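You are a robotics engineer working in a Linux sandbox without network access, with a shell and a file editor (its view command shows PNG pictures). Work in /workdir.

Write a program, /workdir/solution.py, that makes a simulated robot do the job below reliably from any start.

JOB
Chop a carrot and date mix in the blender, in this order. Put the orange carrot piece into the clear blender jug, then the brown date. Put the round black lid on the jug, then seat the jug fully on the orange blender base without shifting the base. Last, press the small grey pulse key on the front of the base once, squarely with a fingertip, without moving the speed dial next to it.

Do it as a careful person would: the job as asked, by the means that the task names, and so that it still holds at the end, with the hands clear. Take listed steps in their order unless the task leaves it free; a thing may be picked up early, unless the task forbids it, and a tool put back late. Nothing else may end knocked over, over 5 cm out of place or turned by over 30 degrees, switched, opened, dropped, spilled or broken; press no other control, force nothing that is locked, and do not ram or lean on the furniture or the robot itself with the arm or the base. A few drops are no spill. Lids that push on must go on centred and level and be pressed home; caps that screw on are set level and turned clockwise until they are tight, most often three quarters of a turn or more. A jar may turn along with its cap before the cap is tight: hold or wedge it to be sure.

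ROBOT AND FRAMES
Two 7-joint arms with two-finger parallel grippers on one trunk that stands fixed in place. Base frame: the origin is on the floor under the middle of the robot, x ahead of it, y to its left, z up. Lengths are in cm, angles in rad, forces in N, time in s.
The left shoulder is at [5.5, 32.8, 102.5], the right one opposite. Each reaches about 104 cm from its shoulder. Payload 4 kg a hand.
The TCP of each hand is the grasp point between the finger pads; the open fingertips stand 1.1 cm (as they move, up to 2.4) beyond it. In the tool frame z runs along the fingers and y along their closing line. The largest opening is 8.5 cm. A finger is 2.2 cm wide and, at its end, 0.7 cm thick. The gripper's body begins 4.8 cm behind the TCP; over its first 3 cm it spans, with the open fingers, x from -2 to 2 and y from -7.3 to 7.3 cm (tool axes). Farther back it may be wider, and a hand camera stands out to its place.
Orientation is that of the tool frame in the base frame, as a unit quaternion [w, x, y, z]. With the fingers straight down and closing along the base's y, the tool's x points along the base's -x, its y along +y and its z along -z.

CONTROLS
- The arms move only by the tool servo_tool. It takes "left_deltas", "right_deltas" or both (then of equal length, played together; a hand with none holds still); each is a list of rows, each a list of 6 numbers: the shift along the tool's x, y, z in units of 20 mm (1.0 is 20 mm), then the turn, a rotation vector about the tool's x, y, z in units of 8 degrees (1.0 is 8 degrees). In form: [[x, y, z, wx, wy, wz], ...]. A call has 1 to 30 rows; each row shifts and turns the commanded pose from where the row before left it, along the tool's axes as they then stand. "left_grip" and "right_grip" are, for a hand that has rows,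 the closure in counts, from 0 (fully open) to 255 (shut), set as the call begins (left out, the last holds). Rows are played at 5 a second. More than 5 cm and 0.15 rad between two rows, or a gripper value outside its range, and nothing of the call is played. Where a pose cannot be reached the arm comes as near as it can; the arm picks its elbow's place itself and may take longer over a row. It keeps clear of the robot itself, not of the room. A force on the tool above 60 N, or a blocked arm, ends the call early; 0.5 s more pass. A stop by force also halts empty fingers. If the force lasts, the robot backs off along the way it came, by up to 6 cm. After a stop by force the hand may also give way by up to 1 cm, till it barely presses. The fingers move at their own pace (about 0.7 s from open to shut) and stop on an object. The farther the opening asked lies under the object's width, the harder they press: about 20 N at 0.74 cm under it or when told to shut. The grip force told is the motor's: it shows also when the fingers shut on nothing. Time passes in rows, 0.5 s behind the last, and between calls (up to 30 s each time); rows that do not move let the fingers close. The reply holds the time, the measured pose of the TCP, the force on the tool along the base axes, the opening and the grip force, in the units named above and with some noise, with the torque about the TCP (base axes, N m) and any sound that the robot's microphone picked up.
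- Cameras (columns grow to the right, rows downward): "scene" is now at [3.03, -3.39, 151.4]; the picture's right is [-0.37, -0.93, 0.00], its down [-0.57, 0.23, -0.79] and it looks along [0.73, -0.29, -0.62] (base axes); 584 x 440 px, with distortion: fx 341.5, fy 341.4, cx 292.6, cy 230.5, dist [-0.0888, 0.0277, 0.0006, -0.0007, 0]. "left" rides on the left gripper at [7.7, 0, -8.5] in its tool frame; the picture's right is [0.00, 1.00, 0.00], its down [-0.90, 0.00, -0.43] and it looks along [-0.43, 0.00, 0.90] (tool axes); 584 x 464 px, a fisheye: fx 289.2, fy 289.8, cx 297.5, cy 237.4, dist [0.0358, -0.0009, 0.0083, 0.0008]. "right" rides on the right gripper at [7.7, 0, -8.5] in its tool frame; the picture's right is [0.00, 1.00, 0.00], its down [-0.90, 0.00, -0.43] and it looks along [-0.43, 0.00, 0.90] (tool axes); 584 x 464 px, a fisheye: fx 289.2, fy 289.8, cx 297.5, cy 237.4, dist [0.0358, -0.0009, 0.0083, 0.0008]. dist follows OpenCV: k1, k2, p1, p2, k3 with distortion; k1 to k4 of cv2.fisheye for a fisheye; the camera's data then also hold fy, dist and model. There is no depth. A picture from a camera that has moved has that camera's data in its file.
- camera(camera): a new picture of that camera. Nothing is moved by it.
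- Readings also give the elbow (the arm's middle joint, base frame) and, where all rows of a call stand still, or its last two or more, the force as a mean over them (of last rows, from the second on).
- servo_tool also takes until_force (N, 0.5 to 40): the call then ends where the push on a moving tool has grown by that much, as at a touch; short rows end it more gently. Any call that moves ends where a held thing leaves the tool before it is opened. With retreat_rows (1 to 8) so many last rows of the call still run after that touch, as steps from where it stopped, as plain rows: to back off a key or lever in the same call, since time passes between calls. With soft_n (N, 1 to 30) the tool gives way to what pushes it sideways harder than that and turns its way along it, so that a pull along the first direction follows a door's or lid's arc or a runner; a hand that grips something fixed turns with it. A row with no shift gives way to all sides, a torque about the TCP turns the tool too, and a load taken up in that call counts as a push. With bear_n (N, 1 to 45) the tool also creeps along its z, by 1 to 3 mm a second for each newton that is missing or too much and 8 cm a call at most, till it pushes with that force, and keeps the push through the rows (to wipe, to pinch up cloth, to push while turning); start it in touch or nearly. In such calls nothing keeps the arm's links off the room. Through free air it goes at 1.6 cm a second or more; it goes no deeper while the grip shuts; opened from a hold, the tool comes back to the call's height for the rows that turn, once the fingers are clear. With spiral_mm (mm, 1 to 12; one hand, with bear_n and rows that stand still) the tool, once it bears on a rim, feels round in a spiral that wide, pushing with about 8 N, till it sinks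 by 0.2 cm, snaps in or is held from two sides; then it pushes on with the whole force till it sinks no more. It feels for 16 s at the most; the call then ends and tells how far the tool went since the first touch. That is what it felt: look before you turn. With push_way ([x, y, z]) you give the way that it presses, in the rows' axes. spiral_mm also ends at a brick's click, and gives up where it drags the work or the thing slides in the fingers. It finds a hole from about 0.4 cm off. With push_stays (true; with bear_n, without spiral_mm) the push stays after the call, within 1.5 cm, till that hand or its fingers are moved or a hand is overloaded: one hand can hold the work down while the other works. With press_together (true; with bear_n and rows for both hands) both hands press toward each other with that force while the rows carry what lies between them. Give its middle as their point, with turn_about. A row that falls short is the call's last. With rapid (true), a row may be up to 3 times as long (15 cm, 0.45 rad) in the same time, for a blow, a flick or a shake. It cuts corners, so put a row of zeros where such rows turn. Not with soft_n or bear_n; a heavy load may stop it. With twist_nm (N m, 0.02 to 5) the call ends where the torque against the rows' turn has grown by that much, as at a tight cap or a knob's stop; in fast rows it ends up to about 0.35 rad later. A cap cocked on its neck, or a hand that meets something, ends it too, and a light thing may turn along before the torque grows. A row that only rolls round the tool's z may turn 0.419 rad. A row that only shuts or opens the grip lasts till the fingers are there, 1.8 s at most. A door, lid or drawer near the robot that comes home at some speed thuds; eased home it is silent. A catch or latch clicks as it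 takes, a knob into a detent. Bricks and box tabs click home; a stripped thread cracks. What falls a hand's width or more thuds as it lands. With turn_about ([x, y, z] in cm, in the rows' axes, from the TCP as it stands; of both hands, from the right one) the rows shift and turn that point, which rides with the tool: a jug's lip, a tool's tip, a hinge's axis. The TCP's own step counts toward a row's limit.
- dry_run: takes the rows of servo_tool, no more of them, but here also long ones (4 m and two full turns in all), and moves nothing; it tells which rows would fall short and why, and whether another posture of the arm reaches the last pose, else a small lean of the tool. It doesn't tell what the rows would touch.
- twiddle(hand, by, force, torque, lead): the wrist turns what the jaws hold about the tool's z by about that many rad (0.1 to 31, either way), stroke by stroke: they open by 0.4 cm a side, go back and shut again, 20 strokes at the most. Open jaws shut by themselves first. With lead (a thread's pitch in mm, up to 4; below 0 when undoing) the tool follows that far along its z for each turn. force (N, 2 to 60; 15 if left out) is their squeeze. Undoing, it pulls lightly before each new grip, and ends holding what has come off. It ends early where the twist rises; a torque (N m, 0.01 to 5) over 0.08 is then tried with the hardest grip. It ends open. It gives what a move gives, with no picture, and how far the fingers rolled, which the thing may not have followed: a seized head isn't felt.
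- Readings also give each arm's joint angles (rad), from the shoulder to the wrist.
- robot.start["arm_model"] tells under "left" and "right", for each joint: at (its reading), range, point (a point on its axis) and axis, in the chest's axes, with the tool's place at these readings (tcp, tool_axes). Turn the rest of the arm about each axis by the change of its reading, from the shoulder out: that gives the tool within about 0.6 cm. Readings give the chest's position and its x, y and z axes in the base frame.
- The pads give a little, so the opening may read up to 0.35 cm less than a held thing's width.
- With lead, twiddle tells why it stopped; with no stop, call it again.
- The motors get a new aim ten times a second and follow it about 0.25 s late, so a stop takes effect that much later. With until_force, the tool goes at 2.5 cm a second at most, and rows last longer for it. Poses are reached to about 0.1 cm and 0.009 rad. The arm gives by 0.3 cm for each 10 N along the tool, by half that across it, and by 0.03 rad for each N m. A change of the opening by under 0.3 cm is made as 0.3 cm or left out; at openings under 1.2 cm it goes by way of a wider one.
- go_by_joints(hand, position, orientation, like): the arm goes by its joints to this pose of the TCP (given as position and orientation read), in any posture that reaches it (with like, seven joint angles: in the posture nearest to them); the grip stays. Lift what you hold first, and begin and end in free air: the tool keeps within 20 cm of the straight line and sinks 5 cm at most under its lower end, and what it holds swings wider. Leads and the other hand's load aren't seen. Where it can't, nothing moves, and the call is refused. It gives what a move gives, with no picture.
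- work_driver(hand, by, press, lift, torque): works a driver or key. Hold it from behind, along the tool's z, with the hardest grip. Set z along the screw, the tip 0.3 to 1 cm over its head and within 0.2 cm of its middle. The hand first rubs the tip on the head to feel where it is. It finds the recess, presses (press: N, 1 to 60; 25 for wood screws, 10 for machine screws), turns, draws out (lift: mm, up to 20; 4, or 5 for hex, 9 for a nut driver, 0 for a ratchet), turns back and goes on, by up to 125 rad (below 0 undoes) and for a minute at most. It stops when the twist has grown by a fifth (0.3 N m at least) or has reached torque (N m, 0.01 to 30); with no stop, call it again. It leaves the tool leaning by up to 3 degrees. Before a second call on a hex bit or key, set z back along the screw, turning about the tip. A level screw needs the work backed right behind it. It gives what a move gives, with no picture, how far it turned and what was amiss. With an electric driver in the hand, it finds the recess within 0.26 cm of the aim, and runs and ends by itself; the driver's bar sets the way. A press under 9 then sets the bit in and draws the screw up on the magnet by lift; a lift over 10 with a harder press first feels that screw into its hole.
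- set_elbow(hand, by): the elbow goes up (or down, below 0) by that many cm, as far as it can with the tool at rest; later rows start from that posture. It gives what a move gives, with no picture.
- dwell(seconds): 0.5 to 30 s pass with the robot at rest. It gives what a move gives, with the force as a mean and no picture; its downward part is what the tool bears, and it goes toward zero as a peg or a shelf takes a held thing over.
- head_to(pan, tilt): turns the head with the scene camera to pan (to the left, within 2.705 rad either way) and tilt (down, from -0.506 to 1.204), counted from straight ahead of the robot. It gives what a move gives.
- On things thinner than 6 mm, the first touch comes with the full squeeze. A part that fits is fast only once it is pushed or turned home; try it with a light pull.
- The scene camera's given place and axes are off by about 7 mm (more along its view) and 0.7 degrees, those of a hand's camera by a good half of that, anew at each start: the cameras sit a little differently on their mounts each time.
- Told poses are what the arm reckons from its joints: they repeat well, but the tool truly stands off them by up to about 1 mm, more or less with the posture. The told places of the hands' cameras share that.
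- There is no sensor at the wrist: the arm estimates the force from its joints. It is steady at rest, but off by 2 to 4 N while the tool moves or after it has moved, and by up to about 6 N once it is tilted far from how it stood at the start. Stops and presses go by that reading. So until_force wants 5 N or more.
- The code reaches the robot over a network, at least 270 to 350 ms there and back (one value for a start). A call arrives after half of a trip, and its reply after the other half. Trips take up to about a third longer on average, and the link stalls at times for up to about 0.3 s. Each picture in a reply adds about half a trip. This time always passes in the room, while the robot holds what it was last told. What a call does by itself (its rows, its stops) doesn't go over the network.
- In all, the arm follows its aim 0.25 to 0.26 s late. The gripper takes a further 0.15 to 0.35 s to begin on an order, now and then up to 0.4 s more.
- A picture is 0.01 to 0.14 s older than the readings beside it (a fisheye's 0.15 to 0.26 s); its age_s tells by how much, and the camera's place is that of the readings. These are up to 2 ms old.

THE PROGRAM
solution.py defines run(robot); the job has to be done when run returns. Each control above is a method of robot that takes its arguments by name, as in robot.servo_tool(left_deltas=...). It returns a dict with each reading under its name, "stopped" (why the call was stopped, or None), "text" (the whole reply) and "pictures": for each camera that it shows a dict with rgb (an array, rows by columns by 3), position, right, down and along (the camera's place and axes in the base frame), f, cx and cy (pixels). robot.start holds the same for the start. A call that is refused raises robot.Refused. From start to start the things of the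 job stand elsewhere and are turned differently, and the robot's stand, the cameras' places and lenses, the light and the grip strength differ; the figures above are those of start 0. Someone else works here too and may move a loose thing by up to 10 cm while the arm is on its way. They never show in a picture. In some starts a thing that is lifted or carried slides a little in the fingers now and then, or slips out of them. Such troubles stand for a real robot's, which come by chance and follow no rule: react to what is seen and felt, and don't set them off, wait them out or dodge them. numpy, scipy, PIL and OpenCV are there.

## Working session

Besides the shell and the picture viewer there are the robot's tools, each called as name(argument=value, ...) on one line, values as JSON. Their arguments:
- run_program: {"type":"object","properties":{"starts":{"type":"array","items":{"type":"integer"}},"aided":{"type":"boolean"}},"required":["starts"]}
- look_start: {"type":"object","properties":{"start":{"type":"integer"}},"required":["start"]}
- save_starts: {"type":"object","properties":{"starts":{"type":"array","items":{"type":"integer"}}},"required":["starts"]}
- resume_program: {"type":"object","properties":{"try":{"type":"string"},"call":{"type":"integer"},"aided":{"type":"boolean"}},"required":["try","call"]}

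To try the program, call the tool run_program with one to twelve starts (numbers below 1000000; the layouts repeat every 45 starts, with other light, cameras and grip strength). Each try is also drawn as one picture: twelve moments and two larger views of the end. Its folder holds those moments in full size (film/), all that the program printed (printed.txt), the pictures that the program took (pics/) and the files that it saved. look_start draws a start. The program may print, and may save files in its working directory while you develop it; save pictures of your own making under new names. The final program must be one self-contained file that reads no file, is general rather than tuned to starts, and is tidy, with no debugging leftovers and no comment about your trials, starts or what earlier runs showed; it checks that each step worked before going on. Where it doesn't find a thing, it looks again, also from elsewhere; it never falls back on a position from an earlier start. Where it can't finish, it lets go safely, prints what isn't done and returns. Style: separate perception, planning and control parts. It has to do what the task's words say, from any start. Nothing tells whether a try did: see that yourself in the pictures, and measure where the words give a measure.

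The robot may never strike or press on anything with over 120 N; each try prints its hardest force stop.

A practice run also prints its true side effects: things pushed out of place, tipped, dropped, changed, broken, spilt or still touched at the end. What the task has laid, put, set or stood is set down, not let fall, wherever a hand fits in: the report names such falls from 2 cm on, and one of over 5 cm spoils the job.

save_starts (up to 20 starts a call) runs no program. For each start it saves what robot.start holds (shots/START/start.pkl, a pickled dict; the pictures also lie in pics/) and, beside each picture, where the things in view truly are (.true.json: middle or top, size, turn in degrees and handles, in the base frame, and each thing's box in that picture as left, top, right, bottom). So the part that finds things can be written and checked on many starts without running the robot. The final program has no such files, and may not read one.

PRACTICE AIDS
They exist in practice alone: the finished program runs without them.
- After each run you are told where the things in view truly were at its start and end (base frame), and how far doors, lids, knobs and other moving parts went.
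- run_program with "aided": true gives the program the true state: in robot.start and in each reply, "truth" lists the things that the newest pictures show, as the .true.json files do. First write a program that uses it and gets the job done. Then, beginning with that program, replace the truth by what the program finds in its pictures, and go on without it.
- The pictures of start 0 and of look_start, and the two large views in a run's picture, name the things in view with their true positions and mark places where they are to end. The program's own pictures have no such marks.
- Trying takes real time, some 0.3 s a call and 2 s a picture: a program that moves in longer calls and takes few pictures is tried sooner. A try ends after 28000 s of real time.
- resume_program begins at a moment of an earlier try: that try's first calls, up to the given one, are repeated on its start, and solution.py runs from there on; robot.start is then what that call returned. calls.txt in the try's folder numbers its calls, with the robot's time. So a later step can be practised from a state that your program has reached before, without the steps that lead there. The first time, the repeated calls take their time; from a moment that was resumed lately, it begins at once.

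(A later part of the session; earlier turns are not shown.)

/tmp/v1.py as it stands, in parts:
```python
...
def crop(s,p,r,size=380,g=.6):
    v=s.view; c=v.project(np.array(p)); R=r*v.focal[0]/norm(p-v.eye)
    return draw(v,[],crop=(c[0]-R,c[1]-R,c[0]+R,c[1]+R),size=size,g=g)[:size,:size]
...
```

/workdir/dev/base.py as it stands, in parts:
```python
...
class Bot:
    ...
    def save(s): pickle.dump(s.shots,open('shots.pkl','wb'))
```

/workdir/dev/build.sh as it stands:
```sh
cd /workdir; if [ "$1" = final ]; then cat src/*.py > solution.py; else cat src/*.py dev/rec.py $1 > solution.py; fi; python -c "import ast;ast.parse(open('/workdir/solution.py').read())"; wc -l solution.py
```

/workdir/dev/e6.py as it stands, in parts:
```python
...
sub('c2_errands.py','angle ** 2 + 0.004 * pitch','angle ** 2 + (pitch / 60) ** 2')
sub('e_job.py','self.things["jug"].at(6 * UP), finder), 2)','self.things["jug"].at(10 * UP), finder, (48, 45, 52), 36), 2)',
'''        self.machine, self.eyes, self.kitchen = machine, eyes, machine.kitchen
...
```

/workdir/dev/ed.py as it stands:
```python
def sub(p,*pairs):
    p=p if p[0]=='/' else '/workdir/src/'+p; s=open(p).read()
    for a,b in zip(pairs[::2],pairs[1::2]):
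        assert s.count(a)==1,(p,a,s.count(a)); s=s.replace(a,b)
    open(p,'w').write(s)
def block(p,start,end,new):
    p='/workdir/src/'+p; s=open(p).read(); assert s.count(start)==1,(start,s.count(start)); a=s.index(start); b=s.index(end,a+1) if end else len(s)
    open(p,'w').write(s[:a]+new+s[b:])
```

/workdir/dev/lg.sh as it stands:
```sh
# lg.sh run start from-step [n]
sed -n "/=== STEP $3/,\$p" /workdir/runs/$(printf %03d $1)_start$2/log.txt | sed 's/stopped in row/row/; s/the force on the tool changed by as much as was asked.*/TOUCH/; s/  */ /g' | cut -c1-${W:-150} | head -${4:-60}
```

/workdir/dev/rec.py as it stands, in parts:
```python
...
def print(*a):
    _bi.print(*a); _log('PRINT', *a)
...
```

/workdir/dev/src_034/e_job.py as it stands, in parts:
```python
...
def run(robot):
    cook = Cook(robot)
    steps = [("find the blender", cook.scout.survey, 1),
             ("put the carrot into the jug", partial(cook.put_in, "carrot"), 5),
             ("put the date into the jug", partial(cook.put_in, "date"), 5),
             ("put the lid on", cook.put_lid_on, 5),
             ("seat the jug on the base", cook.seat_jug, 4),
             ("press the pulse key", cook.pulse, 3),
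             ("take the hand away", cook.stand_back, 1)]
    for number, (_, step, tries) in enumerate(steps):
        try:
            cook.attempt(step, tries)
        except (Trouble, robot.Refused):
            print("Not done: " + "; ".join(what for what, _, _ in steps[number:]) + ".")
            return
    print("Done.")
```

run_program(starts=[31501,31548,31594,31640,31687,31733,31779,31825,31887,31937,31993,32039], aided=false)

```text
start 31501: the program ran to its end; ended at 324 s after 124 calls; force stops 0; side effects: none; picture: runs/035_start31501/film.png
truly, at the start (base frame, cm): carrot piece middle [61.1, -1.4, 86.3], turned 175.0 degrees; blender jar middle [57.4, -49.5, 97.5], turned 130.0 degrees; date middle [66.8, 8.9, 85.8], turned 158.0 degrees; blender lid middle [60.0, -18.9, 87.5], turned 83.0 degrees; blender pulse key middle [65.3, -73.7, 96.4], slid to -0.0 (shut 0.0, open 0.4); blender beater middle [59.1, -48.1, 88.0], turned to -0.0 degrees (shut 0.0, open 360.0); faceted water tumbler middle [76.2, 35.4, 93.8], turned 175.0 degrees; juicer switch middle [73.4, -45.5, 91.5], turned to -0.0 degrees (shut 0.0, open 44.0)
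truly, at the end (base frame, cm): carrot piece middle [74.0, -69.0, 105.0], turned -39.0 degrees; blender jar middle [74.0, -71.4, 114.0], turned 108.0 degrees; date middle [79.3, -71.8, 104.1], turned 56.0 degrees; blender lid middle [76.3, -70.6, 127.8], turned 50.0 degrees; blender drive top [76.1, -70.7, 101.5], turned -95.0 degrees; blender pulse key middle [65.3, -73.7, 96.4], slid to -0.0 (shut 0.0, open 0.4); blender speed dial middle [65.2, -67.5, 95.7], turned to 0.0 degrees (shut 0.0, open 100.0); blender beater middle [76.1, -70.7, 104.5], turned to -34.5 degrees (shut 0.0, open 360.0); small pail middle [67.2, -91.0, 103.0], turned 175.0 degrees; 10 litre water bottle middle [24.2, -83.0, 108.0], turned 175.0 degrees; blender middle [76.0, -70.7, 93.9], turned -95.0 degrees; milk powder tin middle [67.2, -91.0, 90.7], turned -135.0 degrees; faceted water tumbler middle [76.2, 35.4, 93.8], turned 175.0 degrees
truly, parts that move: blender pulse key slides from 0 (shut) to 4 (open) mm: -0 at the start, -0 to 4 on the way, -0 at the end; blender beater turns from 0 (shut) to 360 (open) degrees: -0 at the start, -40.1 to -0 on the way, -34.5 at the end; juicer switch turns from 0 (shut) to 44 (open) degrees: -0 at the start, -0 to -0 on the way, -0 at the end; blender speed dial turns from 0 (shut) to 100 (open) degrees: 0 at the start, 0 to 0 on the way, 0 at the end; tin low cupboard door turns from 0 (shut) to 100 (open) degrees: 0 at the start, 0 to 0 on the way, 0 at the end; tea high cupboard door turns from 0 (shut) to 100 (open) degrees: 0 at the start, 0 to 0 on the way, 0 at the end; end high cupboard door turns from 0 (shut) to 100 (open) degrees: 0 at the start, 0 to 0 on the way, 0 at the end
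Done.

start 31548: the program ran to its end; ended at 308 s after 124 calls; force stops 0; side effects: none; picture: runs/035_start31548/film.png
truly, at the start (base frame, cm): carrot piece middle [58.8, 0.4, 86.3], turned 176.0 degrees; blender jar middle [56.0, -47.8, 97.5], turned 131.0 degrees; date middle [56.0, 11.5, 85.8], turned 20.0 degrees; blender lid middle [59.4, -24.4, 87.5], turned 176.0 degrees; blender beater middle [57.7, -46.3, 88.0], turned to -0.0 degrees (shut 0.0, open 360.0); faceted water tumbler middle [73.1, 37.4, 93.8], turned 176.0 degrees; juicer switch middle [72.0, -43.5, 91.5], turned to -0.0 degrees (shut 0.0, open 44.0); faceted water tumbler middle [76.1, 47.0, 93.8], turned 176.0 degrees
truly, at the end (base frame, cm): carrot piece middle [76.6, -66.6, 105.7], turned -122.0 degrees; blender jar middle [73.4, -70.5, 114.0], turned 133.0 degrees; date middle [74.9, -65.1, 104.1], turned 2.0 degrees; blender lid middle [75.2, -68.8, 127.8], turned 127.0 degrees; blender jar mouth top [75.1, -68.9, 126.5], turned 133.0 degrees; blender drive top [75.1, -68.7, 101.5], turned -94.0 degrees; blender pulse key middle [64.4, -71.9, 96.4], slid to -0.0 (shut 0.0, open 0.4); blender speed dial middle [64.2, -65.7, 95.7], turned to 0.0 degrees (shut 0.0, open 100.0); blender beater middle [75.1, -68.9, 104.5], turned to 758.1 degrees (shut 0.0, open 360.0); juicer switch middle [72.0, -43.5, 91.5], turned to -0.0 degrees (shut 0.0, open 44.0); blender middle [75.0, -68.7, 93.9], turned -94.0 degrees; faceted water tumbler middle [73.1, 37.4, 93.8], turned 176.0 degrees; centrifugal juicer middle [78.3, -35.5, 102.9], turned -94.0 degrees; 10 litre water bottle middle [23.5, -81.9, 108.0], turned 176.0 degrees; small pail middle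 [66.6, -89.1, 103.0], turned 176.0 degrees; faceted water tumbler middle [76.1, 47.0, 93.8], turned 176.0 degrees
truly, parts that move: blender beater turns from 0 (shut) to 360 (open) degrees: -0 at the start, -34.4 to 761.6 on the way, 758.1 at the end; juicer switch turns from 0 (shut) to 44 (open) degrees: -0 at the start, -0 to -0 on the way, -0 at the end; blender speed dial turns from 0 (shut) to 100 (open) degrees: 0 at the start, 0 to 0 on the way, 0 at the end; blender pulse key slides from 0 (shut) to 4 (open) mm: -0 at the start, -0 to 3.9 on the way, -0 at the end
Done.

start 31594: the program ran to its end; ended at 282 s after 110 calls; force stops 0; side effects: none; picture: runs/035_start31594/film.png
truly, at the start (base frame, cm): carrot piece middle [59.0, 8.8, 86.3], turned -173.0 degrees; blender jar middle [65.5, -39.0, 97.5], turned 142.0 degrees; date middle [70.2, 11.2, 85.8], turned -158.0 degrees; blender lid middle [64.3, -15.4, 87.5], turned -173.0 degrees; blender jar mouth top [66.9, -37.2, 109.9], turned 142.0 degrees; blender drive top [88.3, -55.8, 101.5], turned -83.0 degrees; blender pulse key middle [78.3, -61.0, 96.4], slid to -0.0 (shut 0.0, open 0.4); blender speed dial middle [77.0, -55.0, 95.7], turned to 0.0 degrees (shut 0.0, open 100.0); faceted water tumbler middle [65.8, 47.9, 93.8], turned -173.0 degrees; blender beater middle [66.9, -37.2, 88.0], turned to -0.0 degrees (shut 0.0, open 360.0); 20 litre water bottle middle [18.0, -70.3, 111.0], turned -173.0 degrees; faceted water tumbler middle [66.9, 57.9, 93.8], turned -173.0 degrees; faceted water tumbler middle [75.0, 43.9, 93.8], turned -173.0 degrees
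truly, at the end (base frame, cm): carrot piece middle [85.8, -54.1, 105.0], turned -51.0 degrees; blender jar middle [86.7, -57.7, 114.0], turned 146.0 degrees; date middle [90.8, -58.1, 104.1], turned 45.0 degrees; blender lid middle [88.1, -55.8, 127.8], turned -170.0 degrees; blender jar mouth top [88.0, -55.8, 126.5], turned 146.0 degrees; blender drive top [88.3, -55.8, 101.5], turned -83.0 degrees; blender pulse key middle [78.3, -61.0, 96.4], slid to -0.0 (shut 0.0, open 0.4); blender speed dial middle [77.0, -55.0, 95.7], turned to 0.0 degrees (shut 0.0, open 100.0); juicer switch middle [80.3, -31.7, 91.5], turned to -0.0 degrees (shut 0.0, open 44.0); blender beater middle [88.0, -55.8, 104.5], turned to -62.6 degrees (shut 0.0, open 360.0); centrifugal juicer middle [85.0, -22.6, 102.9], turned -83.0 degrees; blender middle [88.2, -55.8, 93.9], turned -83.0 degrees; faceted water tumbler middle [65.8, 47.9, 93.8], turned -173.0 degrees; faceted water tumbler middle [75.0, 43.9, 93.8], turned -173.0 degrees; steel table spoon middle [80.3, -3.4, 94.1], turned 79.0 degrees; small pail middle [83.8, -77.5, 103.0], turned -173.0 degrees
truly, parts that move: blender pulse key slides from 0 (shut) to 4 (open) mm: -0 at the start, -0 to 4 on the way, -0 at the end; blender speed dial turns from 0 (shut) to 100 (open) degrees: 0 at the start, 0 to 0 on the way, 0 at the end; blender beater turns from 0 (shut) to 360 (open) degrees: -0 at the start, -74 to -0 on the way, -62.6 at the end; juicer switch turns from 0 (shut) to 44 (open) degrees: -0 at the start, -0 to -0 on the way, -0 at the end
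Done.

start 31640: the program ran to its end; ended at 339 s after 132 calls; force stops 0; side effects: none; picture: runs/035_start31640/film.png
truly, at the start (base frame, cm): carrot piece middle [56.5, 5.7, 86.3], turned 178.0 degrees; blender jar middle [56.0, -42.5, 97.5], turned 133.0 degrees; date middle [66.6, 6.9, 85.8], turned 2.0 degrees; blender lid middle [58.2, -19.0, 87.5], turned 178.0 degrees; blender jar mouth top [57.6, -41.0, 109.9], turned 133.0 degrees; blender beater middle [57.6, -41.0, 88.0], turned to -0.0 degrees (shut 0.0, open 360.0); faceted water tumbler middle [69.0, 43.4, 93.8], turned 178.0 degrees; juicer switch middle [71.7, -37.5, 91.5], turned to -0.0 degrees (shut 0.0, open 44.0); faceted water tumbler middle [71.6, 53.1, 93.8], turned 178.0 degrees; faceted water tumbler middle [77.5, 38.1, 93.8], turned 178.0 degrees
truly, at the end (base frame, cm): carrot piece middle [72.8, -62.8, 105.7], turned -107.0 degrees; blender jar middle [73.6, -63.1, 114.0], turned 115.0 degrees; blender lid middle [75.6, -62.0, 127.8], turned 169.0 degrees; blender drive top [76.1, -62.5, 101.5], turned -92.0 degrees; blender pulse key middle [65.5, -66.2, 96.4], slid to -0.0 (shut 0.0, open 0.4); blender speed dial middle [65.0, -60.0, 95.7], turned to 0.0 degrees (shut 0.0, open 100.0); blender beater middle [75.6, -62.2, 104.5], turned to 2174.6 degrees (shut 0.0, open 360.0); small pail middle [68.5, -83.3, 103.0], turned 178.0 degrees; faceted water tumbler middle [69.0, 43.4, 93.8], turned 178.0 degrees; blender middle [76.0, -62.5, 93.9], turned -92.0 degrees; 10 litre water bottle middle [25.1, -78.1, 108.0], turned 178.0 degrees; faceted water tumbler middle [71.6, 53.1, 93.8], turned 178.0 degrees; milk powder tin middle [68.5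, -83.3, 90.7], turned -132.0 degrees; faceted water tumbler middle [77.5, 38.1, 93.8], turned 178.0 degrees
truly, parts that move: blender beater turns from 0 (shut) to 360 (open) degrees: -0 at the start, -51 to 2179.2 on the way, 2174.6 at the end; juicer switch turns from 0 (shut) to 44 (open) degrees: -0 at the start, -0 to -0 on the way, -0 at the end; blender speed dial turns from 0 (shut) to 100 (open) degrees: 0 at the start, 0 to 0 on the way, 0 at the end; blender pulse key slides from 0 (shut) to 4 (open) mm: -0 at the start, -0 to 4 on the way, -0 at the end; tin low cupboard door turns from 0 (shut) to 100 (open) degrees: 0 at the start, 0 to 0 on the way, 0 at the end
Done.

start 31687: the program ran to its end; ended at 306 s after 123 calls; force stops 0; side effects: none; picture: runs/035_start31687/film.png
truly, at the start (base frame, cm): carrot piece middle [58.0, 9.1, 86.3], turned -178.0 degrees; blender jar middle [60.5, -39.2, 97.5], turned 137.0 degrees; date middle [66.8, 2.7, 85.8], turned 133.0 degrees; blender lid middle [61.3, -15.5, 87.5], turned -178.0 degrees; blender jar mouth top [62.1, -37.5, 109.9], turned 137.0 degrees; blender drive top [81.9, -57.8, 101.5], turned -88.0 degrees; blender speed dial middle [70.7, -56.0, 95.7], turned to 0.0 degrees (shut 0.0, open 100.0); blender beater middle [62.1, -37.5, 88.0], turned to -0.0 degrees (shut 0.0, open 360.0); faceted water tumbler middle [68.1, 47.5, 93.8], turned -178.0 degrees; 20 litre water bottle middle [10.6, -66.4, 111.0], turned -178.0 degrees; juicer switch middle [75.9, -33.1, 91.5], turned to -0.0 degrees (shut 0.0, open 44.0); faceted water tumbler middle [70.0, 57.3, 93.8], turned -178.0 degrees; faceted water tumbler middle [76.8, 42.6, 93.8], turned -178.0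 degrees; 10 litre water bottle middle [32.0, -76.6, 108.0], turned -178.0 degrees
truly, at the end (base frame, cm): carrot piece middle [84.2, -57.5, 105.0], turned -176.0 degrees; blender jar middle [80.4, -59.5, 114.0], turned 136.0 degrees; date middle [81.7, -54.1, 104.0], turned -174.0 degrees; blender lid middle [82.1, -57.8, 127.8], turned 166.0 degrees; blender drive top [81.9, -57.8, 101.5], turned -88.0 degrees; blender pulse key middle [71.5, -62.2, 96.4], slid to -0.0 (shut 0.0, open 0.4); blender speed dial middle [70.7, -56.0, 95.7], turned to 0.0 degrees (shut 0.0, open 100.0); blender beater middle [82.0, -57.9, 104.5], turned to 14167.5 degrees (shut 0.0, open 360.0); 10 litre water bottle middle [32.0, -76.6, 108.0], turned -178.0 degrees; small pail middle [75.6, -79.0, 103.0], turned -178.0 degrees; blender middle [81.8, -57.8, 93.9], turned -88.0 degrees; faceted water tumbler middle [68.1, 47.5, 93.8], turned -178.0 degrees; milk powder tin middle [75.6, -79.0, 90.7], turned -128.0 degrees; juicer switch middle [75.9, -33.1, 91.5], turned to -0.0 degrees (shut 0.0, open 44.0); faceted water tumbler middle [70.0, 57.3, 93.8], turned -178.0 degrees; faceted water tumbler middle [76.8, 42.6, 93.8], turned -178.0 degrees
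truly, parts that move: blender speed dial turns from 0 (shut) to 100 (open) degrees: 0 at the start, 0 to 0 on the way, 0 at the end; blender beater turns from 0 (shut) to 360 (open) degrees: -0 at the start, -0 to 14167.5 on the way, 14167.5 at the end; juicer switch turns from 0 (shut) to 44 (open) degrees: -0 at the start, -0 to -0 on the way, -0 at the end; blender pulse key slides from 0 (shut) to 4 (open) mm: -0 at the start, -0 to 4 on the way, -0 at the end; tin low cupboard door turns from 0 (shut) to 100 (open) degrees: 0 at the start, 0 to 0 on the way, 0 at the end
Done.

start 31733: the program ran to its end; ended at 322 s after 125 calls; force stops 0; side effects: none; picture: runs/035_start31733/film.png
truly, at the start (base frame, cm): carrot piece middle [56.2, 11.8, 86.3], turned -174.0 degrees; blender jar middle [61.7, -36.2, 97.5], turned 141.0 degrees; date middle [64.9, 6.1, 85.8], turned -55.0 degrees; blender lid middle [60.9, -12.6, 87.5], turned -174.0 degrees; blender drive top [84.1, -53.5, 101.5], turned -84.0 degrees; blender speed dial middle [72.8, -52.4, 95.7], turned to 0.0 degrees (shut 0.0, open 100.0); blender beater middle [63.1, -34.5, 88.0], turned to -0.0 degrees (shut 0.0, open 360.0); faceted water tumbler middle [63.9, 50.7, 93.8], turned -174.0 degrees; 20 litre water bottle middle [13.5, -66.5, 111.0], turned -174.0 degrees; faceted water tumbler middle [73.0, 46.4, 93.8], turned -174.0 degrees; 10 litre water bottle middle [35.5, -75.4, 108.0], turned -174.0 degrees; faceted water tumbler middle [65.2, 60.6, 93.8], turned -174.0 degrees; juicer switch middle [76.6, -29.3, 91.5], turned to -0.0 degrees (shut 0.0, open 44.0)
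truly, at the end (base frame, cm): carrot piece middle [86.7, -54.7, 105.8], turned -94.0 degrees; blender jar middle [82.8, -55.0, 114.0], turned 144.0 degrees; date middle [87.5, -51.4, 104.1], turned -50.0 degrees; blender lid middle [84.3, -53.0, 127.9], turned 172.0 degrees; blender jar mouth top [84.1, -53.2, 126.5], turned 144.0 degrees; blender drive top [84.1, -53.5, 101.5], turned -84.0 degrees; blender pulse key middle [74.0, -58.5, 96.4], slid to -0.0 (shut 0.0, open 0.4); blender speed dial middle [72.8, -52.4, 95.7], turned to 0.0 degrees (shut 0.0, open 100.0); juicer switch middle [76.6, -29.3, 91.5], turned to -0.0 degrees (shut 0.0, open 44.0); centrifugal juicer middle [81.5, -20.3, 102.9], turned -84.0 degrees; blender beater middle [84.1, -53.2, 104.5], turned to 9517.4 degrees (shut 0.0, open 360.0); steel table spoon middle [77.3, -0.9, 94.1], turned 78.0 degrees; centrifugal juicer plug middle [99.5, -8.8, 114.0], turned -84.0 degrees; steel table spoon middle [73.0, 3.7, 94.1], turned 6.0 degrees; faceted water tumbler middle [63.9, 50.7, 93.8], turned -174.0 degrees; blender middle [84.0, -53.5, 93.9], turned -84.0 degrees
truly, parts that move: blender speed dial turns from 0 (shut) to 100 (open) degrees: 0 at the start, 0 to 0 on the way, 0 at the end; blender beater turns from 0 (shut) to 360 (open) degrees: -0 at the start, -3.1 to 9517.4 on the way, 9517.4 at the end; juicer switch turns from 0 (shut) to 44 (open) degrees: -0 at the start, -0 to -0 on the way, -0 at the end; blender pulse key slides from 0 (shut) to 4 (open) mm: -0 at the start, -0 to 4 on the way, -0 at the end; tin low cupboard door turns from 0 (shut) to 100 (open) degrees: 0 at the start, 0 to 0 on the way, 0 at the end
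Done.

start 31779: the program ran to its end; ended at 316 s after 125 calls; force stops 0; side effects: none; picture: runs/035_start31779/film.png
truly, at the start (base frame, cm): carrot piece middle [55.9, 1.4, 86.3], turned -179.0 degrees; blender jar middle [57.5, -46.9, 97.5], turned 136.0 degrees; date middle [62.9, 0.0, 85.8], turned -73.0 degrees; blender lid middle [58.7, -23.3, 87.5], turned -179.0 degrees; blender drive top [78.5, -65.9, 101.5], turned -89.0 degrees; faceted water tumbler middle [66.7, 39.6, 93.8], turned -179.0 degrees; blender beater middle [59.1, -45.3, 88.0], turned to -0.0 degrees (shut 0.0, open 360.0); faceted water tumbler middle [68.8, 49.4, 93.8], turned -179.0 degrees; faceted water tumbler middle [75.4, 34.6, 93.8], turned -179.0 degrees; juicer switch middle [73.0, -41.2, 91.5], turned to -0.0 degrees (shut 0.0, open 44.0)
truly, at the end (base frame, cm): carrot piece middle [76.7, -67.9, 105.0], turned -134.0 degrees; blender jar middle [76.4, -66.7, 114.0], turned 115.0 degrees; date middle [81.6, -63.4, 104.3], turned 121.0 degrees; blender lid middle [78.6, -65.7, 127.9], turned 165.0 degrees; blender drive top [78.5, -65.9, 101.5], turned -89.0 degrees; blender pulse key middle [68.1, -70.1, 96.4], slid to -0.0 (shut 0.0, open 0.4); blender speed dial middle [67.3, -63.9, 95.7], turned to 0.0 degrees (shut 0.0, open 100.0); juicer switch middle [73.0, -41.2, 91.5], turned to -0.0 degrees (shut 0.0, open 44.0); centrifugal juicer middle [78.6, -32.6, 102.9], turned -89.0 degrees; blender beater middle [78.4, -65.8, 104.5], turned to 11515.0 degrees (shut 0.0, open 360.0); faceted water tumbler middle [66.7, 39.6, 93.8], turned -179.0 degrees; centrifugal juicer plug middle [97.4, -22.6, 114.0], turned -89.0 degrees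; blender middle [78.4, -65.9, 93.9], turned -89.0 degrees; steel table spoon middle [75.9, -12.9, 94.1], turned 73.0 degrees; faceted water tumbler middle [68.8, 49.4, 93.8], turned -179.0 degrees; steel table spoon middle [72.1, -8.0, 94.1], turned 1.0 degrees
truly, parts that move: blender beater turns from 0 (shut) to 360 (open) degrees: -0 at the start, -118.7 to 11515 on the way, 11515 at the end; juicer switch turns from 0 (shut) to 44 (open) degrees: -0 at the start, -0 to -0 on the way, -0 at the end; blender speed dial turns from 0 (shut) to 100 (open) degrees: 0 at the start, 0 to 0 on the way, 0 at the end; blender pulse key slides from 0 (shut) to 4 (open) mm: -0 at the start, -0 to 4 on the way, -0 at the end
Done.

start 31825: the program ran to its end; ended at 322 s after 124 calls; force stops 0; side effects: none; picture: runs/035_start31825/film.png
truly, at the start (base frame, cm): carrot piece middle [59.7, 6.9, 86.3], turned -179.0 degrees; blender jar middle [61.1, -41.4, 97.5], turned 136.0 degrees; date middle [70.2, 11.1, 85.8], turned -71.0 degrees; blender lid middle [62.4, -17.8, 87.5], turned -179.0 degrees; blender jar mouth top [62.6, -39.8, 109.9], turned 136.0 degrees; blender drive top [81.9, -60.5, 101.5], turned -89.0 degrees; blender beater middle [62.6, -39.8, 88.0], turned to -0.0 degrees (shut 0.0, open 360.0); faceted water tumbler middle [70.8, 45.0, 93.8], turned -179.0 degrees; 20 litre water bottle middle [10.4, -67.4, 111.0], turned -179.0 degrees; juicer switch middle [76.6, -35.7, 91.5], turned to -0.0 degrees (shut 0.0, open 44.0)
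truly, at the end (base frame, cm): carrot piece middle [79.6, -58.9, 105.7], turned 142.0 degrees; blender jar middle [80.5, -62.2, 114.0], turned 138.0 degrees; date middle [81.7, -56.8, 104.0], turned 178.0 degrees; blender lid middle [82.2, -60.4, 127.8], turned 168.0 degrees; blender drive top [81.9, -60.5, 101.5], turned -89.0 degrees; blender pulse key middle [71.4, -64.7, 96.4], slid to -0.0 (shut 0.0, open 0.4); blender speed dial middle [70.7, -58.5, 95.7], turned to 0.0 degrees (shut 0.0, open 100.0); blender beater middle [82.1, -60.5, 104.5], turned to 14010.1 degrees (shut 0.0, open 360.0); juicer switch middle [76.6, -35.7, 91.5], turned to -0.0 degrees (shut 0.0, open 44.0); centrifugal juicer middle [82.2, -27.2, 102.9], turned -89.0 degrees; centrifugal juicer plug middle [101.1, -17.3, 114.0], turned -89.0 degrees; blender middle [81.8, -60.5, 93.9], turned -89.0 degrees; faceted water tumbler middle [70.8, 45.0, 93.8], turned -179.0 degrees; steel table spoon middle [79.6, -7.6, 94.1], turned 73.0 degrees; steel table spoon middle [75.8, -2.6, 94.1], turned 1.0 degrees; steel table spoon middle [85.4, -5.5, 94.0], turned 145.0 degrees
truly, parts that move: blender beater turns from 0 (shut) to 360 (open) degrees: -0 at the start, -36.6 to 14010.1 on the way, 14010.1 at the end; juicer switch turns from 0 (shut) to 44 (open) degrees: -0 at the start, -0 to -0 on the way, -0 at the end; blender speed dial turns from 0 (shut) to 100 (open) degrees: 0 at the start, 0 to 0 on the way, 0 at the end; blender pulse key slides from 0 (shut) to 4 (open) mm: -0 at the start, -0 to 4 on the way, -0 at the end; tin low cupboard door turns from 0 (shut) to 100 (open) degrees: 0 at the start, 0 to 0 on the way, 0 at the end
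Trouble: the lid slipped out of the fingers.
Done.

start 31887: the program ran to its end; ended at 376 s after 145 calls; force stops 0; side effects: none; picture: runs/035_start31887/film.png
truly, at the start (base frame, cm): carrot piece middle [34.9, 43.6, 86.3], turned -138.0 degrees; blender jar middle [67.9, 8.4, 97.5], turned 177.0 degrees; date middle [42.8, 47.5, 85.8], turned -160.0 degrees; blender lid middle [53.2, 26.9, 87.5], turned -138.0 degrees; blender jar mouth top [68.0, 10.6, 109.9], turned 177.0 degrees; blender drive top [96.2, 7.9, 101.5], turned -48.0 degrees; blender speed dial middle [86.5, 2.0, 95.7], turned to 0.0 degrees (shut 0.0, open 100.0); 20 litre water bottle middle [47.4, -44.7, 111.0], turned -138.0 degrees; steel table spoon middle [53.2, 47.2, 94.1], turned 42.0 degrees; 10 litre water bottle middle [70.3, -38.7, 108.0], turned -138.0 degrees; steel table spoon middle [52.6, 53.4, 94.1], turned -30.0 degrees; steel table spoon middle [59.4, 46.0, 94.1], turned 114.0 degrees; cutlery basket middle [57.2, 50.8, 91.5], turned -138.0 degrees; steel table spoon middle [58.3, 55.8, 94.0], turned -102.0 degrees; steel table spoon middle [62.3, 51.3, 94.0], turned -174.0 degrees; dish liquid bottle middle [30.8, -51.7, 102.9], turned -108.0 degrees
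truly, at the end (base frame, cm): carrot piece middle [95.4, 5.0, 105.6], turned -115.0 degrees; blender jar middle [95.1, 5.8, 114.0], turned 151.0 degrees; date middle [98.7, 4.8, 104.1], turned -136.0 degrees; blender lid middle [96.1, 7.9, 127.8], turned -173.0 degrees; blender jar mouth top [96.2, 7.8, 126.5], turned 151.0 degrees; blender drive top [96.2, 7.9, 101.5], turned -48.0 degrees; blender pulse key middle [91.2, -2.1, 96.4], slid to -0.0 (shut 0.0, open 0.4); blender speed dial middle [86.5, 2.0, 95.7], turned to 0.0 degrees (shut 0.0, open 100.0); juicer switch middle [75.8, 22.9, 91.5], turned to -0.0 degrees (shut 0.0, open 44.0); centrifugal juicer middle [74.3, 33.0, 102.9], turned -48.0 degrees; blender beater middle [96.2, 7.8, 104.5], turned to 9217.2 degrees (shut 0.0, open 360.0); blender middle [96.2, 7.8, 93.9], turned -48.0 degrees; steel table spoon middle [59.4, 46.0, 94.1], turned 114.0 degrees; steel table spoon middle [53.2, 47.2, 94.1], turned 42.0 degrees; steel table spoon middle [62.3, 51.3, 94.0], turned -174.0 degrees; small pail middle [105.2, -12.4, 103.0], turned -138.0 degrees
truly, parts that move: blender speed dial turns from 0 (shut) to 100 (open) degrees: 0 at the start, 0 to 0 on the way, 0 at the end; tin low cupboard door turns from 0 (shut) to 100 (open) degrees: 0 at the start, 0 to 0 on the way, 0 at the end; juicer switch turns from 0 (shut) to 44 (open) degrees: -0 at the start, -0 to -0 on the way, -0 at the end; blender beater turns from 0 (shut) to 360 (open) degrees: -0 at the start, -184.2 to 9226.4 on the way, 9217.2 at the end; blender pulse key slides from 0 (shut) to 4 (open) mm: -0 at the start, -0 to 4 on the way, -0 at the end
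Done.

start 31937: the program ran to its end; ended at 338 s after 134 calls; force stops 0; side effects: none; picture: runs/035_start31937/film.png
truly, at the start (base frame, cm): carrot piece middle [33.8, 50.8, 86.3], turned -133.0 degrees; blender jar middle [69.9, 18.7, 97.5], turned -178.0 degrees; date middle [38.6, 57.8, 85.8], turned -163.0 degrees; blender lid middle [53.6, 35.8, 87.5], turned -133.0 degrees; blender jar mouth top [69.8, 20.9, 109.9], turned -178.0 degrees; blender drive top [98.1, 20.7, 101.5], turned -43.0 degrees; blender speed dial middle [88.9, 14.0, 95.7], turned to 0.0 degrees (shut 0.0, open 100.0); lid middle [38.2, -44.4, 117.3], turned -103.0 degrees; 20 litre water bottle middle [54.1, -36.0, 111.0], turned -133.0 degrees; dish liquid bottle middle [38.2, -44.4, 102.9], turned -103.0 degrees; faceted water tumbler middle [13.7, 85.0, 93.8], turned -133.0 degrees; faceted water tumbler middle [23.2, 87.8, 93.8], turned -133.0 degrees; steel table spoon middle [50.6, 62.1, 94.1], turned -25.0 degrees; faceted water tumbler middle [8.0, 93.3, 93.8], turned -133.0 degrees; steel table spoon middle [51.8, 56.0, 94.1], turned 47.0 degrees; faceted water tumbler middle [23.5, 97.8, 93.8], turned -133.0 degrees
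truly, at the end (base frame, cm): carrot piece middle [96.0, 23.3, 106.1], turned 122.0 degrees; blender jar middle [96.6, 18.8, 114.0], turned 153.0 degrees; date middle [98.3, 17.0, 104.0], turned 11.0 degrees; blender lid middle [97.6, 21.0, 127.9], turned -149.0 degrees; blender jar mouth top [97.6, 20.8, 126.5], turned 153.0 degrees; blender drive top [98.1, 20.7, 101.5], turned -43.0 degrees; blender pulse key middle [93.9, 10.3, 96.4], slid to -0.0 (shut 0.0, open 0.4); blender speed dial middle [88.9, 14.0, 95.7], turned to 0.0 degrees (shut 0.0, open 100.0); blender beater middle [97.6, 20.8, 104.5], turned to 8616.8 degrees (shut 0.0, open 360.0); juicer switch middle [76.4, 33.8, 91.5], turned to -0.0 degrees (shut 0.0, open 44.0); 10 litre water bottle middle [76.4, -28.0, 108.0], turned -133.0 degrees; blender middle [98.0, 20.6, 93.9], turned -43.0 degrees; centrifugal juicer middle [74.0, 43.8, 102.9], turned -43.0 degrees; small pail middle [108.8, 1.3, 103.0], turned -133.0 degrees; milk powder tin middle [108.8, 1.3, 90.7], turned -83.0 degrees; centrifugal juicer plug middle [79.8, 64.3, 114.0], turned -43.0 degrees
truly, parts that move: blender speed dial turns from 0 (shut) to 100 (open) degrees: 0 at the start, 0 to 0 on the way, 0 at the end; juicer switch turns from 0 (shut) to 44 (open) degrees: -0 at the start, -0 to -0 on the way, -0 at the end; blender beater turns from 0 (shut) to 360 (open) degrees: -0 at the start, -0 to 8616.8 on the way, 8616.8 at the end; blender pulse key slides from 0 (shut) to 4 (open) mm: -0 at the start, -0 to 4 on the way, -0 at the end
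Trouble: the fingers missed the lid.
Trouble: the lid slipped out of the fingers.
Trouble: the lid slipped out of the fingers.
Done.

start 31993: the program ran to its end; ended at 336 s after 134 calls; force stops 0; side effects: none; picture: runs/035_start31993/film.png
truly, at the start (base frame, cm): carrot piece middle [60.6, 9.5, 86.3], turned -178.0 degrees; blender jar middle [63.2, -38.7, 97.5], turned 137.0 degrees; date middle [79.6, 13.5, 85.8], turned 160.0 degrees; blender lid middle [63.9, -15.0, 87.5], turned -178.0 degrees; blender pulse key middle [74.2, -61.7, 96.4], slid to -0.0 (shut 0.0, open 0.4); blender speed dial middle [73.3, -55.5, 95.7], turned to 0.0 degrees (shut 0.0, open 100.0); blender beater middle [64.7, -37.0, 88.0], turned to -0.0 degrees (shut 0.0, open 360.0); faceted water tumbler middle [70.6, 48.0, 93.8], turned -178.0 degrees; 20 litre water bottle middle [13.3, -66.0, 111.0], turned -178.0 degrees; 10 litre water bottle middle [34.7, -76.2, 108.0], turned -178.0 degrees
truly, at the end (base frame, cm): carrot piece middle [87.4, -56.9, 105.0], turned -176.0 degrees; blender jar middle [83.2, -58.8, 114.0], turned 142.0 degrees; date middle [83.5, -58.6, 104.1], turned -77.0 degrees; blender lid middle [84.6, -56.9, 127.9], turned 176.0 degrees; blender drive top [84.5, -57.3, 101.5], turned -88.0 degrees; blender pulse key middle [74.2, -61.7, 96.4], slid to -0.0 (shut 0.0, open 0.4); blender speed dial middle [73.3, -55.5, 95.7], turned to 0.0 degrees (shut 0.0, open 100.0); blender beater middle [84.6, -57.1, 104.5], turned to -23.7 degrees (shut 0.0, open 360.0); 10 litre water bottle middle [34.7, -76.2, 108.0], turned -178.0 degrees; small pail middle [78.3, -78.5, 103.0], turned -178.0 degrees; steel table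 spoon middle [76.9, 0.5, 94.1], turned 2.0 degrees; blender middle [84.4, -57.3, 93.9], turned -88.0 degrees; steel table spoon middle [80.5, 5.6, 94.1], turned -70.0 degrees; milk powder tin middle [78.3, -78.5, 90.7], turned -128.0 degrees; steel table spoon middle [80.9, -4.4, 94.1], turned 74.0 degrees; juicer switch middle [78.6, -32.6, 91.5], turned to -0.0 degrees (shut 0.0, open 44.0)
truly, parts that move: blender pulse key slides from 0 (shut) to 4 (open) mm: -0 at the start, -0 to 4 on the way, -0 at the end; blender speed dial turns from 0 (shut) to 100 (open) degrees: 0 at the start, 0 to 0 on the way, 0 at the end; blender beater turns from 0 (shut) to 360 (open) degrees: -0 at the start, -51.3 to -0 on the way, -23.7 at the end; purifier right door turns from 0 (shut) to 85 (open) degrees: 0 at the start, 0 to 0 on the way, 0 at the end; juicer switch turns from 0 (shut) to 44 (open) degrees: -0 at the start, -0 to -0 on the way, -0 at the end
Done.

start 32039: the program ran to its end; ended at 337 s after 131 calls; force stops 0; side effects: none; picture: runs/035_start32039/film.png
truly, at the start (base frame, cm): carrot piece middle [62.3, 9.5, 86.3], turned -177.0 degrees; blender jar middle [65.5, -38.7, 97.5], turned 138.0 degrees; date middle [70.4, 4.8, 85.8], turned 176.0 degrees; blender lid middle [65.9, -15.0, 87.5], turned -177.0 degrees; blender jar mouth top [67.0, -37.0, 109.9], turned 138.0 degrees; blender drive top [87.0, -57.0, 101.5], turned -87.0 degrees; blender speed dial middle [75.8, -55.4, 95.7], turned to 0.0 degrees (shut 0.0, open 100.0); blender beater middle [67.0, -37.0, 88.0], turned to -0.0 degrees (shut 0.0, open 360.0); 20 litre water bottle middle [15.9, -66.5, 111.0], turned -177.0 degrees; faceted water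 tumbler middle [72.0, 48.1, 93.8], turned -177.0 degrees; 10 litre water bottle middle [37.4, -76.5, 108.0], turned -177.0 degrees
truly, at the end (base frame, cm): carrot piece middle [88.3, -54.9, 105.9], turned 33.0 degrees; blender jar middle [85.3, -58.8, 114.0], turned 144.0 degrees; date middle [89.6, -59.6, 104.3], turned -124.0 degrees; blender lid middle [86.6, -56.9, 127.8], turned -164.0 degrees; blender jar mouth top [86.6, -57.0, 126.5], turned 144.0 degrees; blender pulse key middle [76.7, -61.5, 96.4], slid to -0.0 (shut 0.0, open 0.4); blender speed dial middle [75.8, -55.4, 95.7], turned to 0.0 degrees (shut 0.0, open 100.0); blender beater middle [86.6, -57.0, 104.5], turned to 13017.3 degrees (shut 0.0, open 360.0); juicer switch middle [80.8, -32.4, 91.5], turned to -0.0 degrees (shut 0.0, open 44.0); blender middle [86.9, -57.0, 93.9], turned -87.0 degrees; centrifugal juicer middle [86.1, -23.7, 102.9], turned -87.0 degrees; faceted water tumbler middle [72.0, 48.1, 93.8], turned -177.0 degrees; small pail middle [81.1, -78.3, 103.0], turned -177.0 degrees; 10 litre water bottle middle [37.4, -76.5, 108.0], turned -177.0 degrees
truly, parts that move: blender speed dial turns from 0 (shut) to 100 (open) degrees: 0 at the start, 0 to 0 on the way, 0 at the end; blender beater turns from 0 (shut) to 360 (open) degrees: -0 at the start, -30.5 to 13017.3 on the way, 13017.3 at the end; juicer switch turns from 0 (shut) to 44 (open) degrees: -0 at the start, -0 to -0 on the way, -0 at the end; tin low cupboard door turns from 0 (shut) to 100 (open) degrees: 0 at the start, 0 to 0 on the way, 0 at the end; blender pulse key slides from 0 (shut) to 4 (open) mm: -0 at the start, -0 to 4 on the way, -0 at the end
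Trouble: the fingers missed the lid.
Done.
```

```bash
cd /workdir
cat > dev/zoom.py <<'EOF'
# zoom.py rundir x,y,z half names... : crops around a point in the run's pictures
import sys,json,numpy as np
from PIL import Image,ImageDraw
def proj(j,P):
    R=np.array([j['right'],j['down'],j['along']]); c=R@(np.array(P)-j['position'])
    if len(j['dist'])==5: u=c[:2]/c[2]; r=u@u; u=u*(1+j['dist'][0]*r+j['dist'][1]*r*r)
    else:
        th=np.arctan2(np.hypot(c[0],c[1]),c[2]); k=j['dist']; u=c[:2]/np.hypot(c[0],c[1])*th*(1+sum(k[i]*th**(2*i+2) for i in range(4)))
    return j['f']*u[0]+j['cx'], j['f']*u[1]+j['cy']
d=sys.argv[1]+'/pics/'; P=eval(sys.argv[2]); h=int(sys.argv[3]); names=sys.argv[4:]
s=Image.new('RGB',(min(4,len(names))*300,(len(names)+3)//4*300))
for i,n in enumerate(names):
    x,y=map(int,proj(json.load(open(d+n+'.json')),P))
    im=Image.open(d+n+'.png').convert('RGB').crop((x-h,y-h,x+h,y+h)).resize((300,300),Image.BICUBIC)
    im=Image.fromarray((255*(np.array(im)/255.)**0.6).astype(np.uint8)); ImageDraw.Draw(im).text((5,5),n,fill=(255,255,0))
    s.paste(im,(i%4*300,i//4*300))
s.save('/tmp/zoom.png')
EOF
for s in 31640 31825 31937 32039; do echo $s; ls runs/035_start$s/pics | grep png | sed 's/.png//' | tr '\n' ' '; echo; done
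for r in "32 1048" "26 10" "26 31"; do echo == $r; W=140 sh dev/lg.sh $r put_lid_on 60 | grep -v -E "see .* (base|jug)|PIC" | grep -B7 -A3 -m1 "PRINT Tr"; done
```

```text
31640
000_left 000_right 000_scene 003_scene 004_right 013_right 021_right 024_right 028_right 033_right 042_right 045_right 049_right 057_right 065_right 067_right 070_scene 071_right 077_right 085_right 090_right 097_right 103_right 105_right 111_right 113_right 115_right 118_right 137_right 144_right 146_right 
31825
000_left 000_right 000_scene 006_scene 007_right 015_right 024_right 027_right 031_right 037_right 054_right 057_right 061_right 066_right 075_right 081_right 084_right 087_scene 088_right 094_right 099_right 106_right 109_right 115_right 117_right 118_right 122_right 137_right 143_right 145_right 
31937
000_left 000_right 000_scene 006_left 016_left 019_left 022_left 026_left 031_left 042_left 045_left 049_left 054_left 057_left 065_left 068_left 077_left 079_left 087_left 093_left 095_left 098_scene 099_left 105_left 109_left 116_left 118_left 124_left 127_left 128_left 132_left 147_left 153_right 155_right 
32039
000_left 000_right 000_scene 007_right 016_right 019_right 023_right 030_right 033_right 042_right 051_right 054_right 058_right 066_right 077_right 080_right 086_right 089_right 091_scene 092_right 098_right 103_right 109_right 111_right 117_right 119_right 121_right 124_right 143_right 149_right 151_right 
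== 32 1048
 102 R servo 7 _grip=0 [-21.1 44. 13. ] F [-2.4 0.6 1.9] w 8.51
 102 see 13 r lid s0.93 n48 at [-18.6 43. 0.1] yaw 0 tilt 0.0
 108 R servo 18 force=8.0 [-18.6 43. 5.5] F [-2.4 2.1 3.5] w 8.51
 111 R servo 7 _grip=255 [-18.6 43.1 5.6] F [-2.5 2.2 3.2] w 5.84
 113 R servo 5 [-18.6 43.1 10.4] F [-0.8 0. 0. ] w 5.84
 113 plan R cost 0.27 (0.08) lead 1 route None yaw -17 pitch 72 [ 0.63 0.46 0.4 0.83 -0.01 1.62 -0.56]
 115 R servo 10 [-19.7 45.8 20.2] F [-1.5 -0.3 2.5] w 2.24 !! row 4 (right hand): the held thing left the tool; the commanded pose is now th
 115 PRINT Trouble: the lid slipped out of the fingers.
 115 plan R cost 0.20 (0.17) lead 1 route None yaw -22 pitch 71 [ 0.69 0.47 0.44 1.56 -0. 0.91 -0.66]
 117 R servo 4 [-22.1 46.7 13. ] F [-0.4 1.5 3. ] w 0.0
 120 R servo 7 _grip=0 [-22.1 46.7 12.9] F [-0.2 1.1 3.2] w 8.51
== 26 10
 108 R servo 7 _grip=0 [-21. 44. 13.] F [ 0.5 -0.5 -3.2] w 8.52
 108 see 13 r lid s0.90 n48 err [-0.1 0.07 0.07]
 114 R servo 18 force=8.0 [-19. 43.1 5.5] F [ 1.5 -0.5 -2.6] w 8.52
 117 R servo 7 _grip=255 [-19. 43.2 5.6] F [ 2.6 -1.4 2.2] w 5.84
 119 R servo 5 [-19. 43.1 10.3] F [-0.2 -0.9 0. ] w 5.84
 119 plan R cost 0.30 (0.08) lead 1 route None yaw -15 pitch 72 [ 0.69 0.51 0.43 0.74 -0.03 1.66 -0.61]
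 121 R servo 10 [-20.6 46.5 22.3] F [ 0.9 -1.3 -0.9] w 0.23 !! heard: thud row 5 (right hand): the held thing left the tool; the commanded p
 121 PRINT Trouble: the lid slipped out of the fingers.
 121 plan R cost 0.21 (0.17) lead 1 route None yaw -20 pitch 71 [ 0.78 0.51 0.47 1.49 -0.02 0.95 -0.73]
 123 R servo 5 [-23. 47.4 12.9] F [ 1.4 -3.6 -1.1] w 0.0
 127 R servo 7 _grip=0 [-22.9 47.4 13. ] F [ 1.4 -3.5 -1.1] w 8.48
== 26 31
 85 plan R cost 0.30 (0.23) lead 3 route None yaw -6 pitch 72 [ 0.72 0.51 0.45 1.49 -0.14 0.89 -0.28]
 90 R servo 17 [-21. 43.5 13.1] F [-0.5 -1.6 1.6] w 2.71
 93 R servo 7 _grip=0 [-21. 43.5 13.1] F [-0.3 -1.7 1.7] w 8.52
 93 see 12 r lid s0.88 n48 err [-0.1 -0.06 0.17]
 99 R servo 17 force=8.0 [-18.6 43. 5.5] F [0.1 0. 3. ] w 8.52
 102 R servo 7 _grip=255 [-18.6 43. 5.6] F [-0.2 -0.1 0.8] w 0.0
 105 R servo 7 _grip=0 [-18.6 43. 5.6] F [-0.1 -0.2 0.9] w 8.52
 105 PRINT Trouble: the fingers missed the lid.
 108 R servo 7 [-21.1 43.4 13.1] F [0.9 0.6 0.3] w 8.52
 108 plan R cost 0.24 (0.23) lead 1 route None yaw -6 pitch 72 [ 0.72 0.51 0.46 1.49 -0.14 0.89 -0.27]
 109 R servo 2 [-21. 43.3 13.1] F [-0.1 0.8 0.8] w 8.52
```

```bash
cd /workdir && python dev/zoom.py runs/035_start31640 57.6,-41,88 50 042_right 045_right 049_right 057_right && cp /tmp/zoom.png /tmp/z1.png && python dev/zoom.py runs/035_start31640 75.6,-62.2,104.5 60 137_right 144_right && python -c "
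from PIL import Image
a=Image.open('/tmp/z1.png'); b=Image.open('/tmp/zoom.png'); s=Image.new('RGB',(a.width+b.width,300)); s.paste(a,(0,0)); s.paste(b,(a.width,0)); s.save('/tmp/z2.png')"
```

```text
(no output)
```

View /tmp/z2.png

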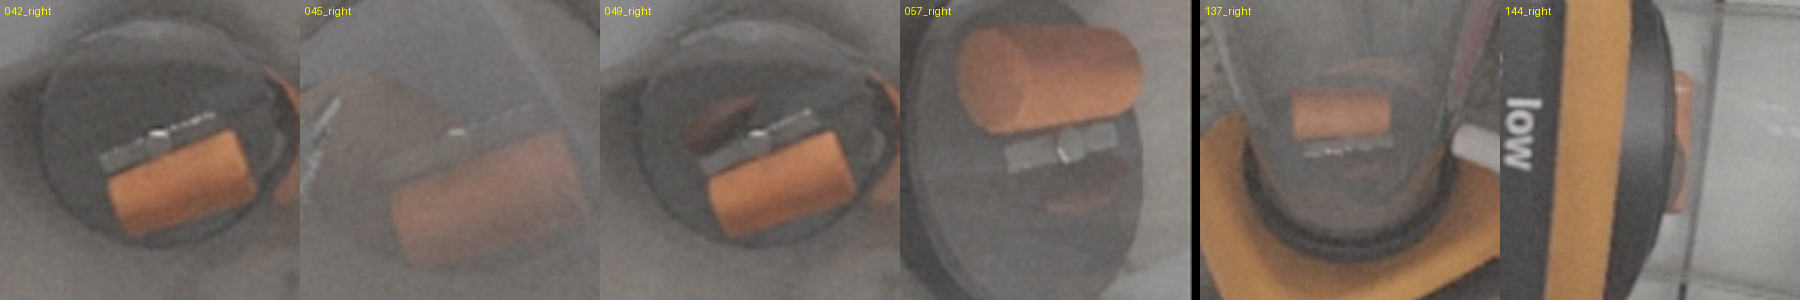

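```bash
cd /workdir && python - <<'EOF'
from PIL import Image,ImageDraw
L=[('31937',n+'_left') for n in ('057','065','068','077','079','087')]+[('31937','105_left')]+[('32039',n+'_right') for n in ('066','077','098')]
s=Image.new('RGB',(5*292,2*232))
for i,(r,n) in enumerate(L):
    im=Image.open(f'runs/035_start{r}/pics/{n}.png').convert('RGB').resize((292,232)); ImageDraw.Draw(im).text((5,5),r+' '+n,fill=(255,255,0)); s.paste(im,(i%5*292,i//5*232))
s.save('/tmp/z3.png')
EOF
```

```text
(no output)
```

View /tmp/z3.png

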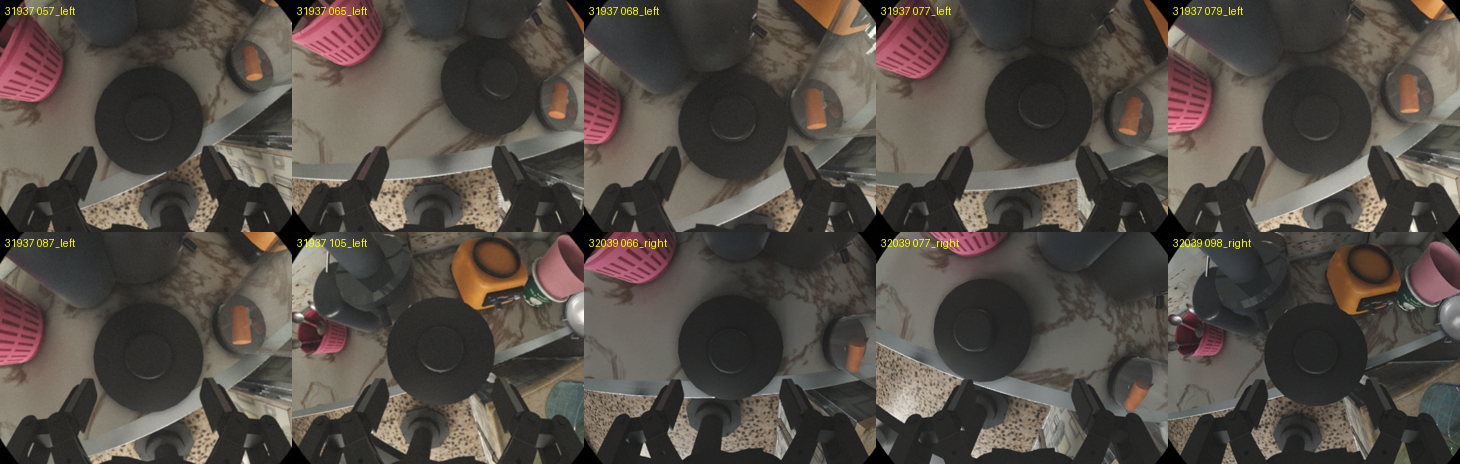

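```bash
cd /workdir && for d in runs/029_start* runs/032_start*; do printf "%s " $(sed -n '/=== STEP pulse/,$p' $d/log.txt | grep -o click | wc -l); done; echo
cd dev && cat > /tmp/e2.py <<'EOF'
from ed import *
sub('e_job.py', '"carrot"), 5)', '"carrot"), 8)', '"date"), 5)', '"date"), 8)', 'cook.put_lid_on, 5)', 'cook.put_lid_on, 8)')
EOF
./py /tmp/e2.py; cd ..; sh dev/build.sh final; diff runs/035_start31501/solution.py solution.py; md5sum solution.py; python -c "import ast;ast.parse(open('solution.py').read())"; rm -rf dev/src_036; cp -r src dev/src_036
python -c "
print([s%45 for s in [450011,450059,450107,450154,450204,450255,450301,450348,450395,450441,450489,450521]])"; sed -n 1,40p solution.py
```

```text
1 1 1 1 1 1 1 1 1 1 1 1 1 1 1 1 1 1 1 1 1 1 1 1 
2152 solution.py
2140,2142c2140,2142
<              ("put the carrot into the jug", partial(cook.put_in, "carrot"), 5),
<              ("put the date into the jug", partial(cook.put_in, "date"), 5),
<              ("put the lid on", cook.put_lid_on, 5),
---
>              ("put the carrot into the jug", partial(cook.put_in, "carrot"), 8),
>              ("put the date into the jug", partial(cook.put_in, "date"), 8),
>              ("put the lid on", cook.put_lid_on, 8),
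cb99b687f30b0ac804415087009476a3  solution.py
[11, 14, 17, 19, 24, 30, 31, 33, 35, 36, 39, 26]
"""Carrot and date into the blender jug, lid on, jug onto the base, one pulse.

Lengths are in cm, angles in rad, forces in N, all in the robot's base frame unless said otherwise.
The parts are: geometry, perception, planning, control, and the steps of the job.
"""
from contextlib import suppress
from copy import copy
from dataclasses import dataclass, field, replace
from functools import partial
from itertools import islice, product

import cv2
import numpy as np
from scipy import ndimage
from scipy.spatial.transform import Rotation

# ======================================================================================
# Geometry
# ======================================================================================

UP = np.array([0.0, 0.0, 1.0])
DEG = np.pi / 180
RANDOM = np.random.default_rng(0)


class Trouble(Exception):
    """A step has not worked."""


class OutOfReach(Trouble):
    """No free way was found."""


class Missed(Trouble):
    """A thing has not come to its place, but may stay in the hand for another go."""


class Slipped(Trouble):
    """The fingers have lost what they held."""
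```

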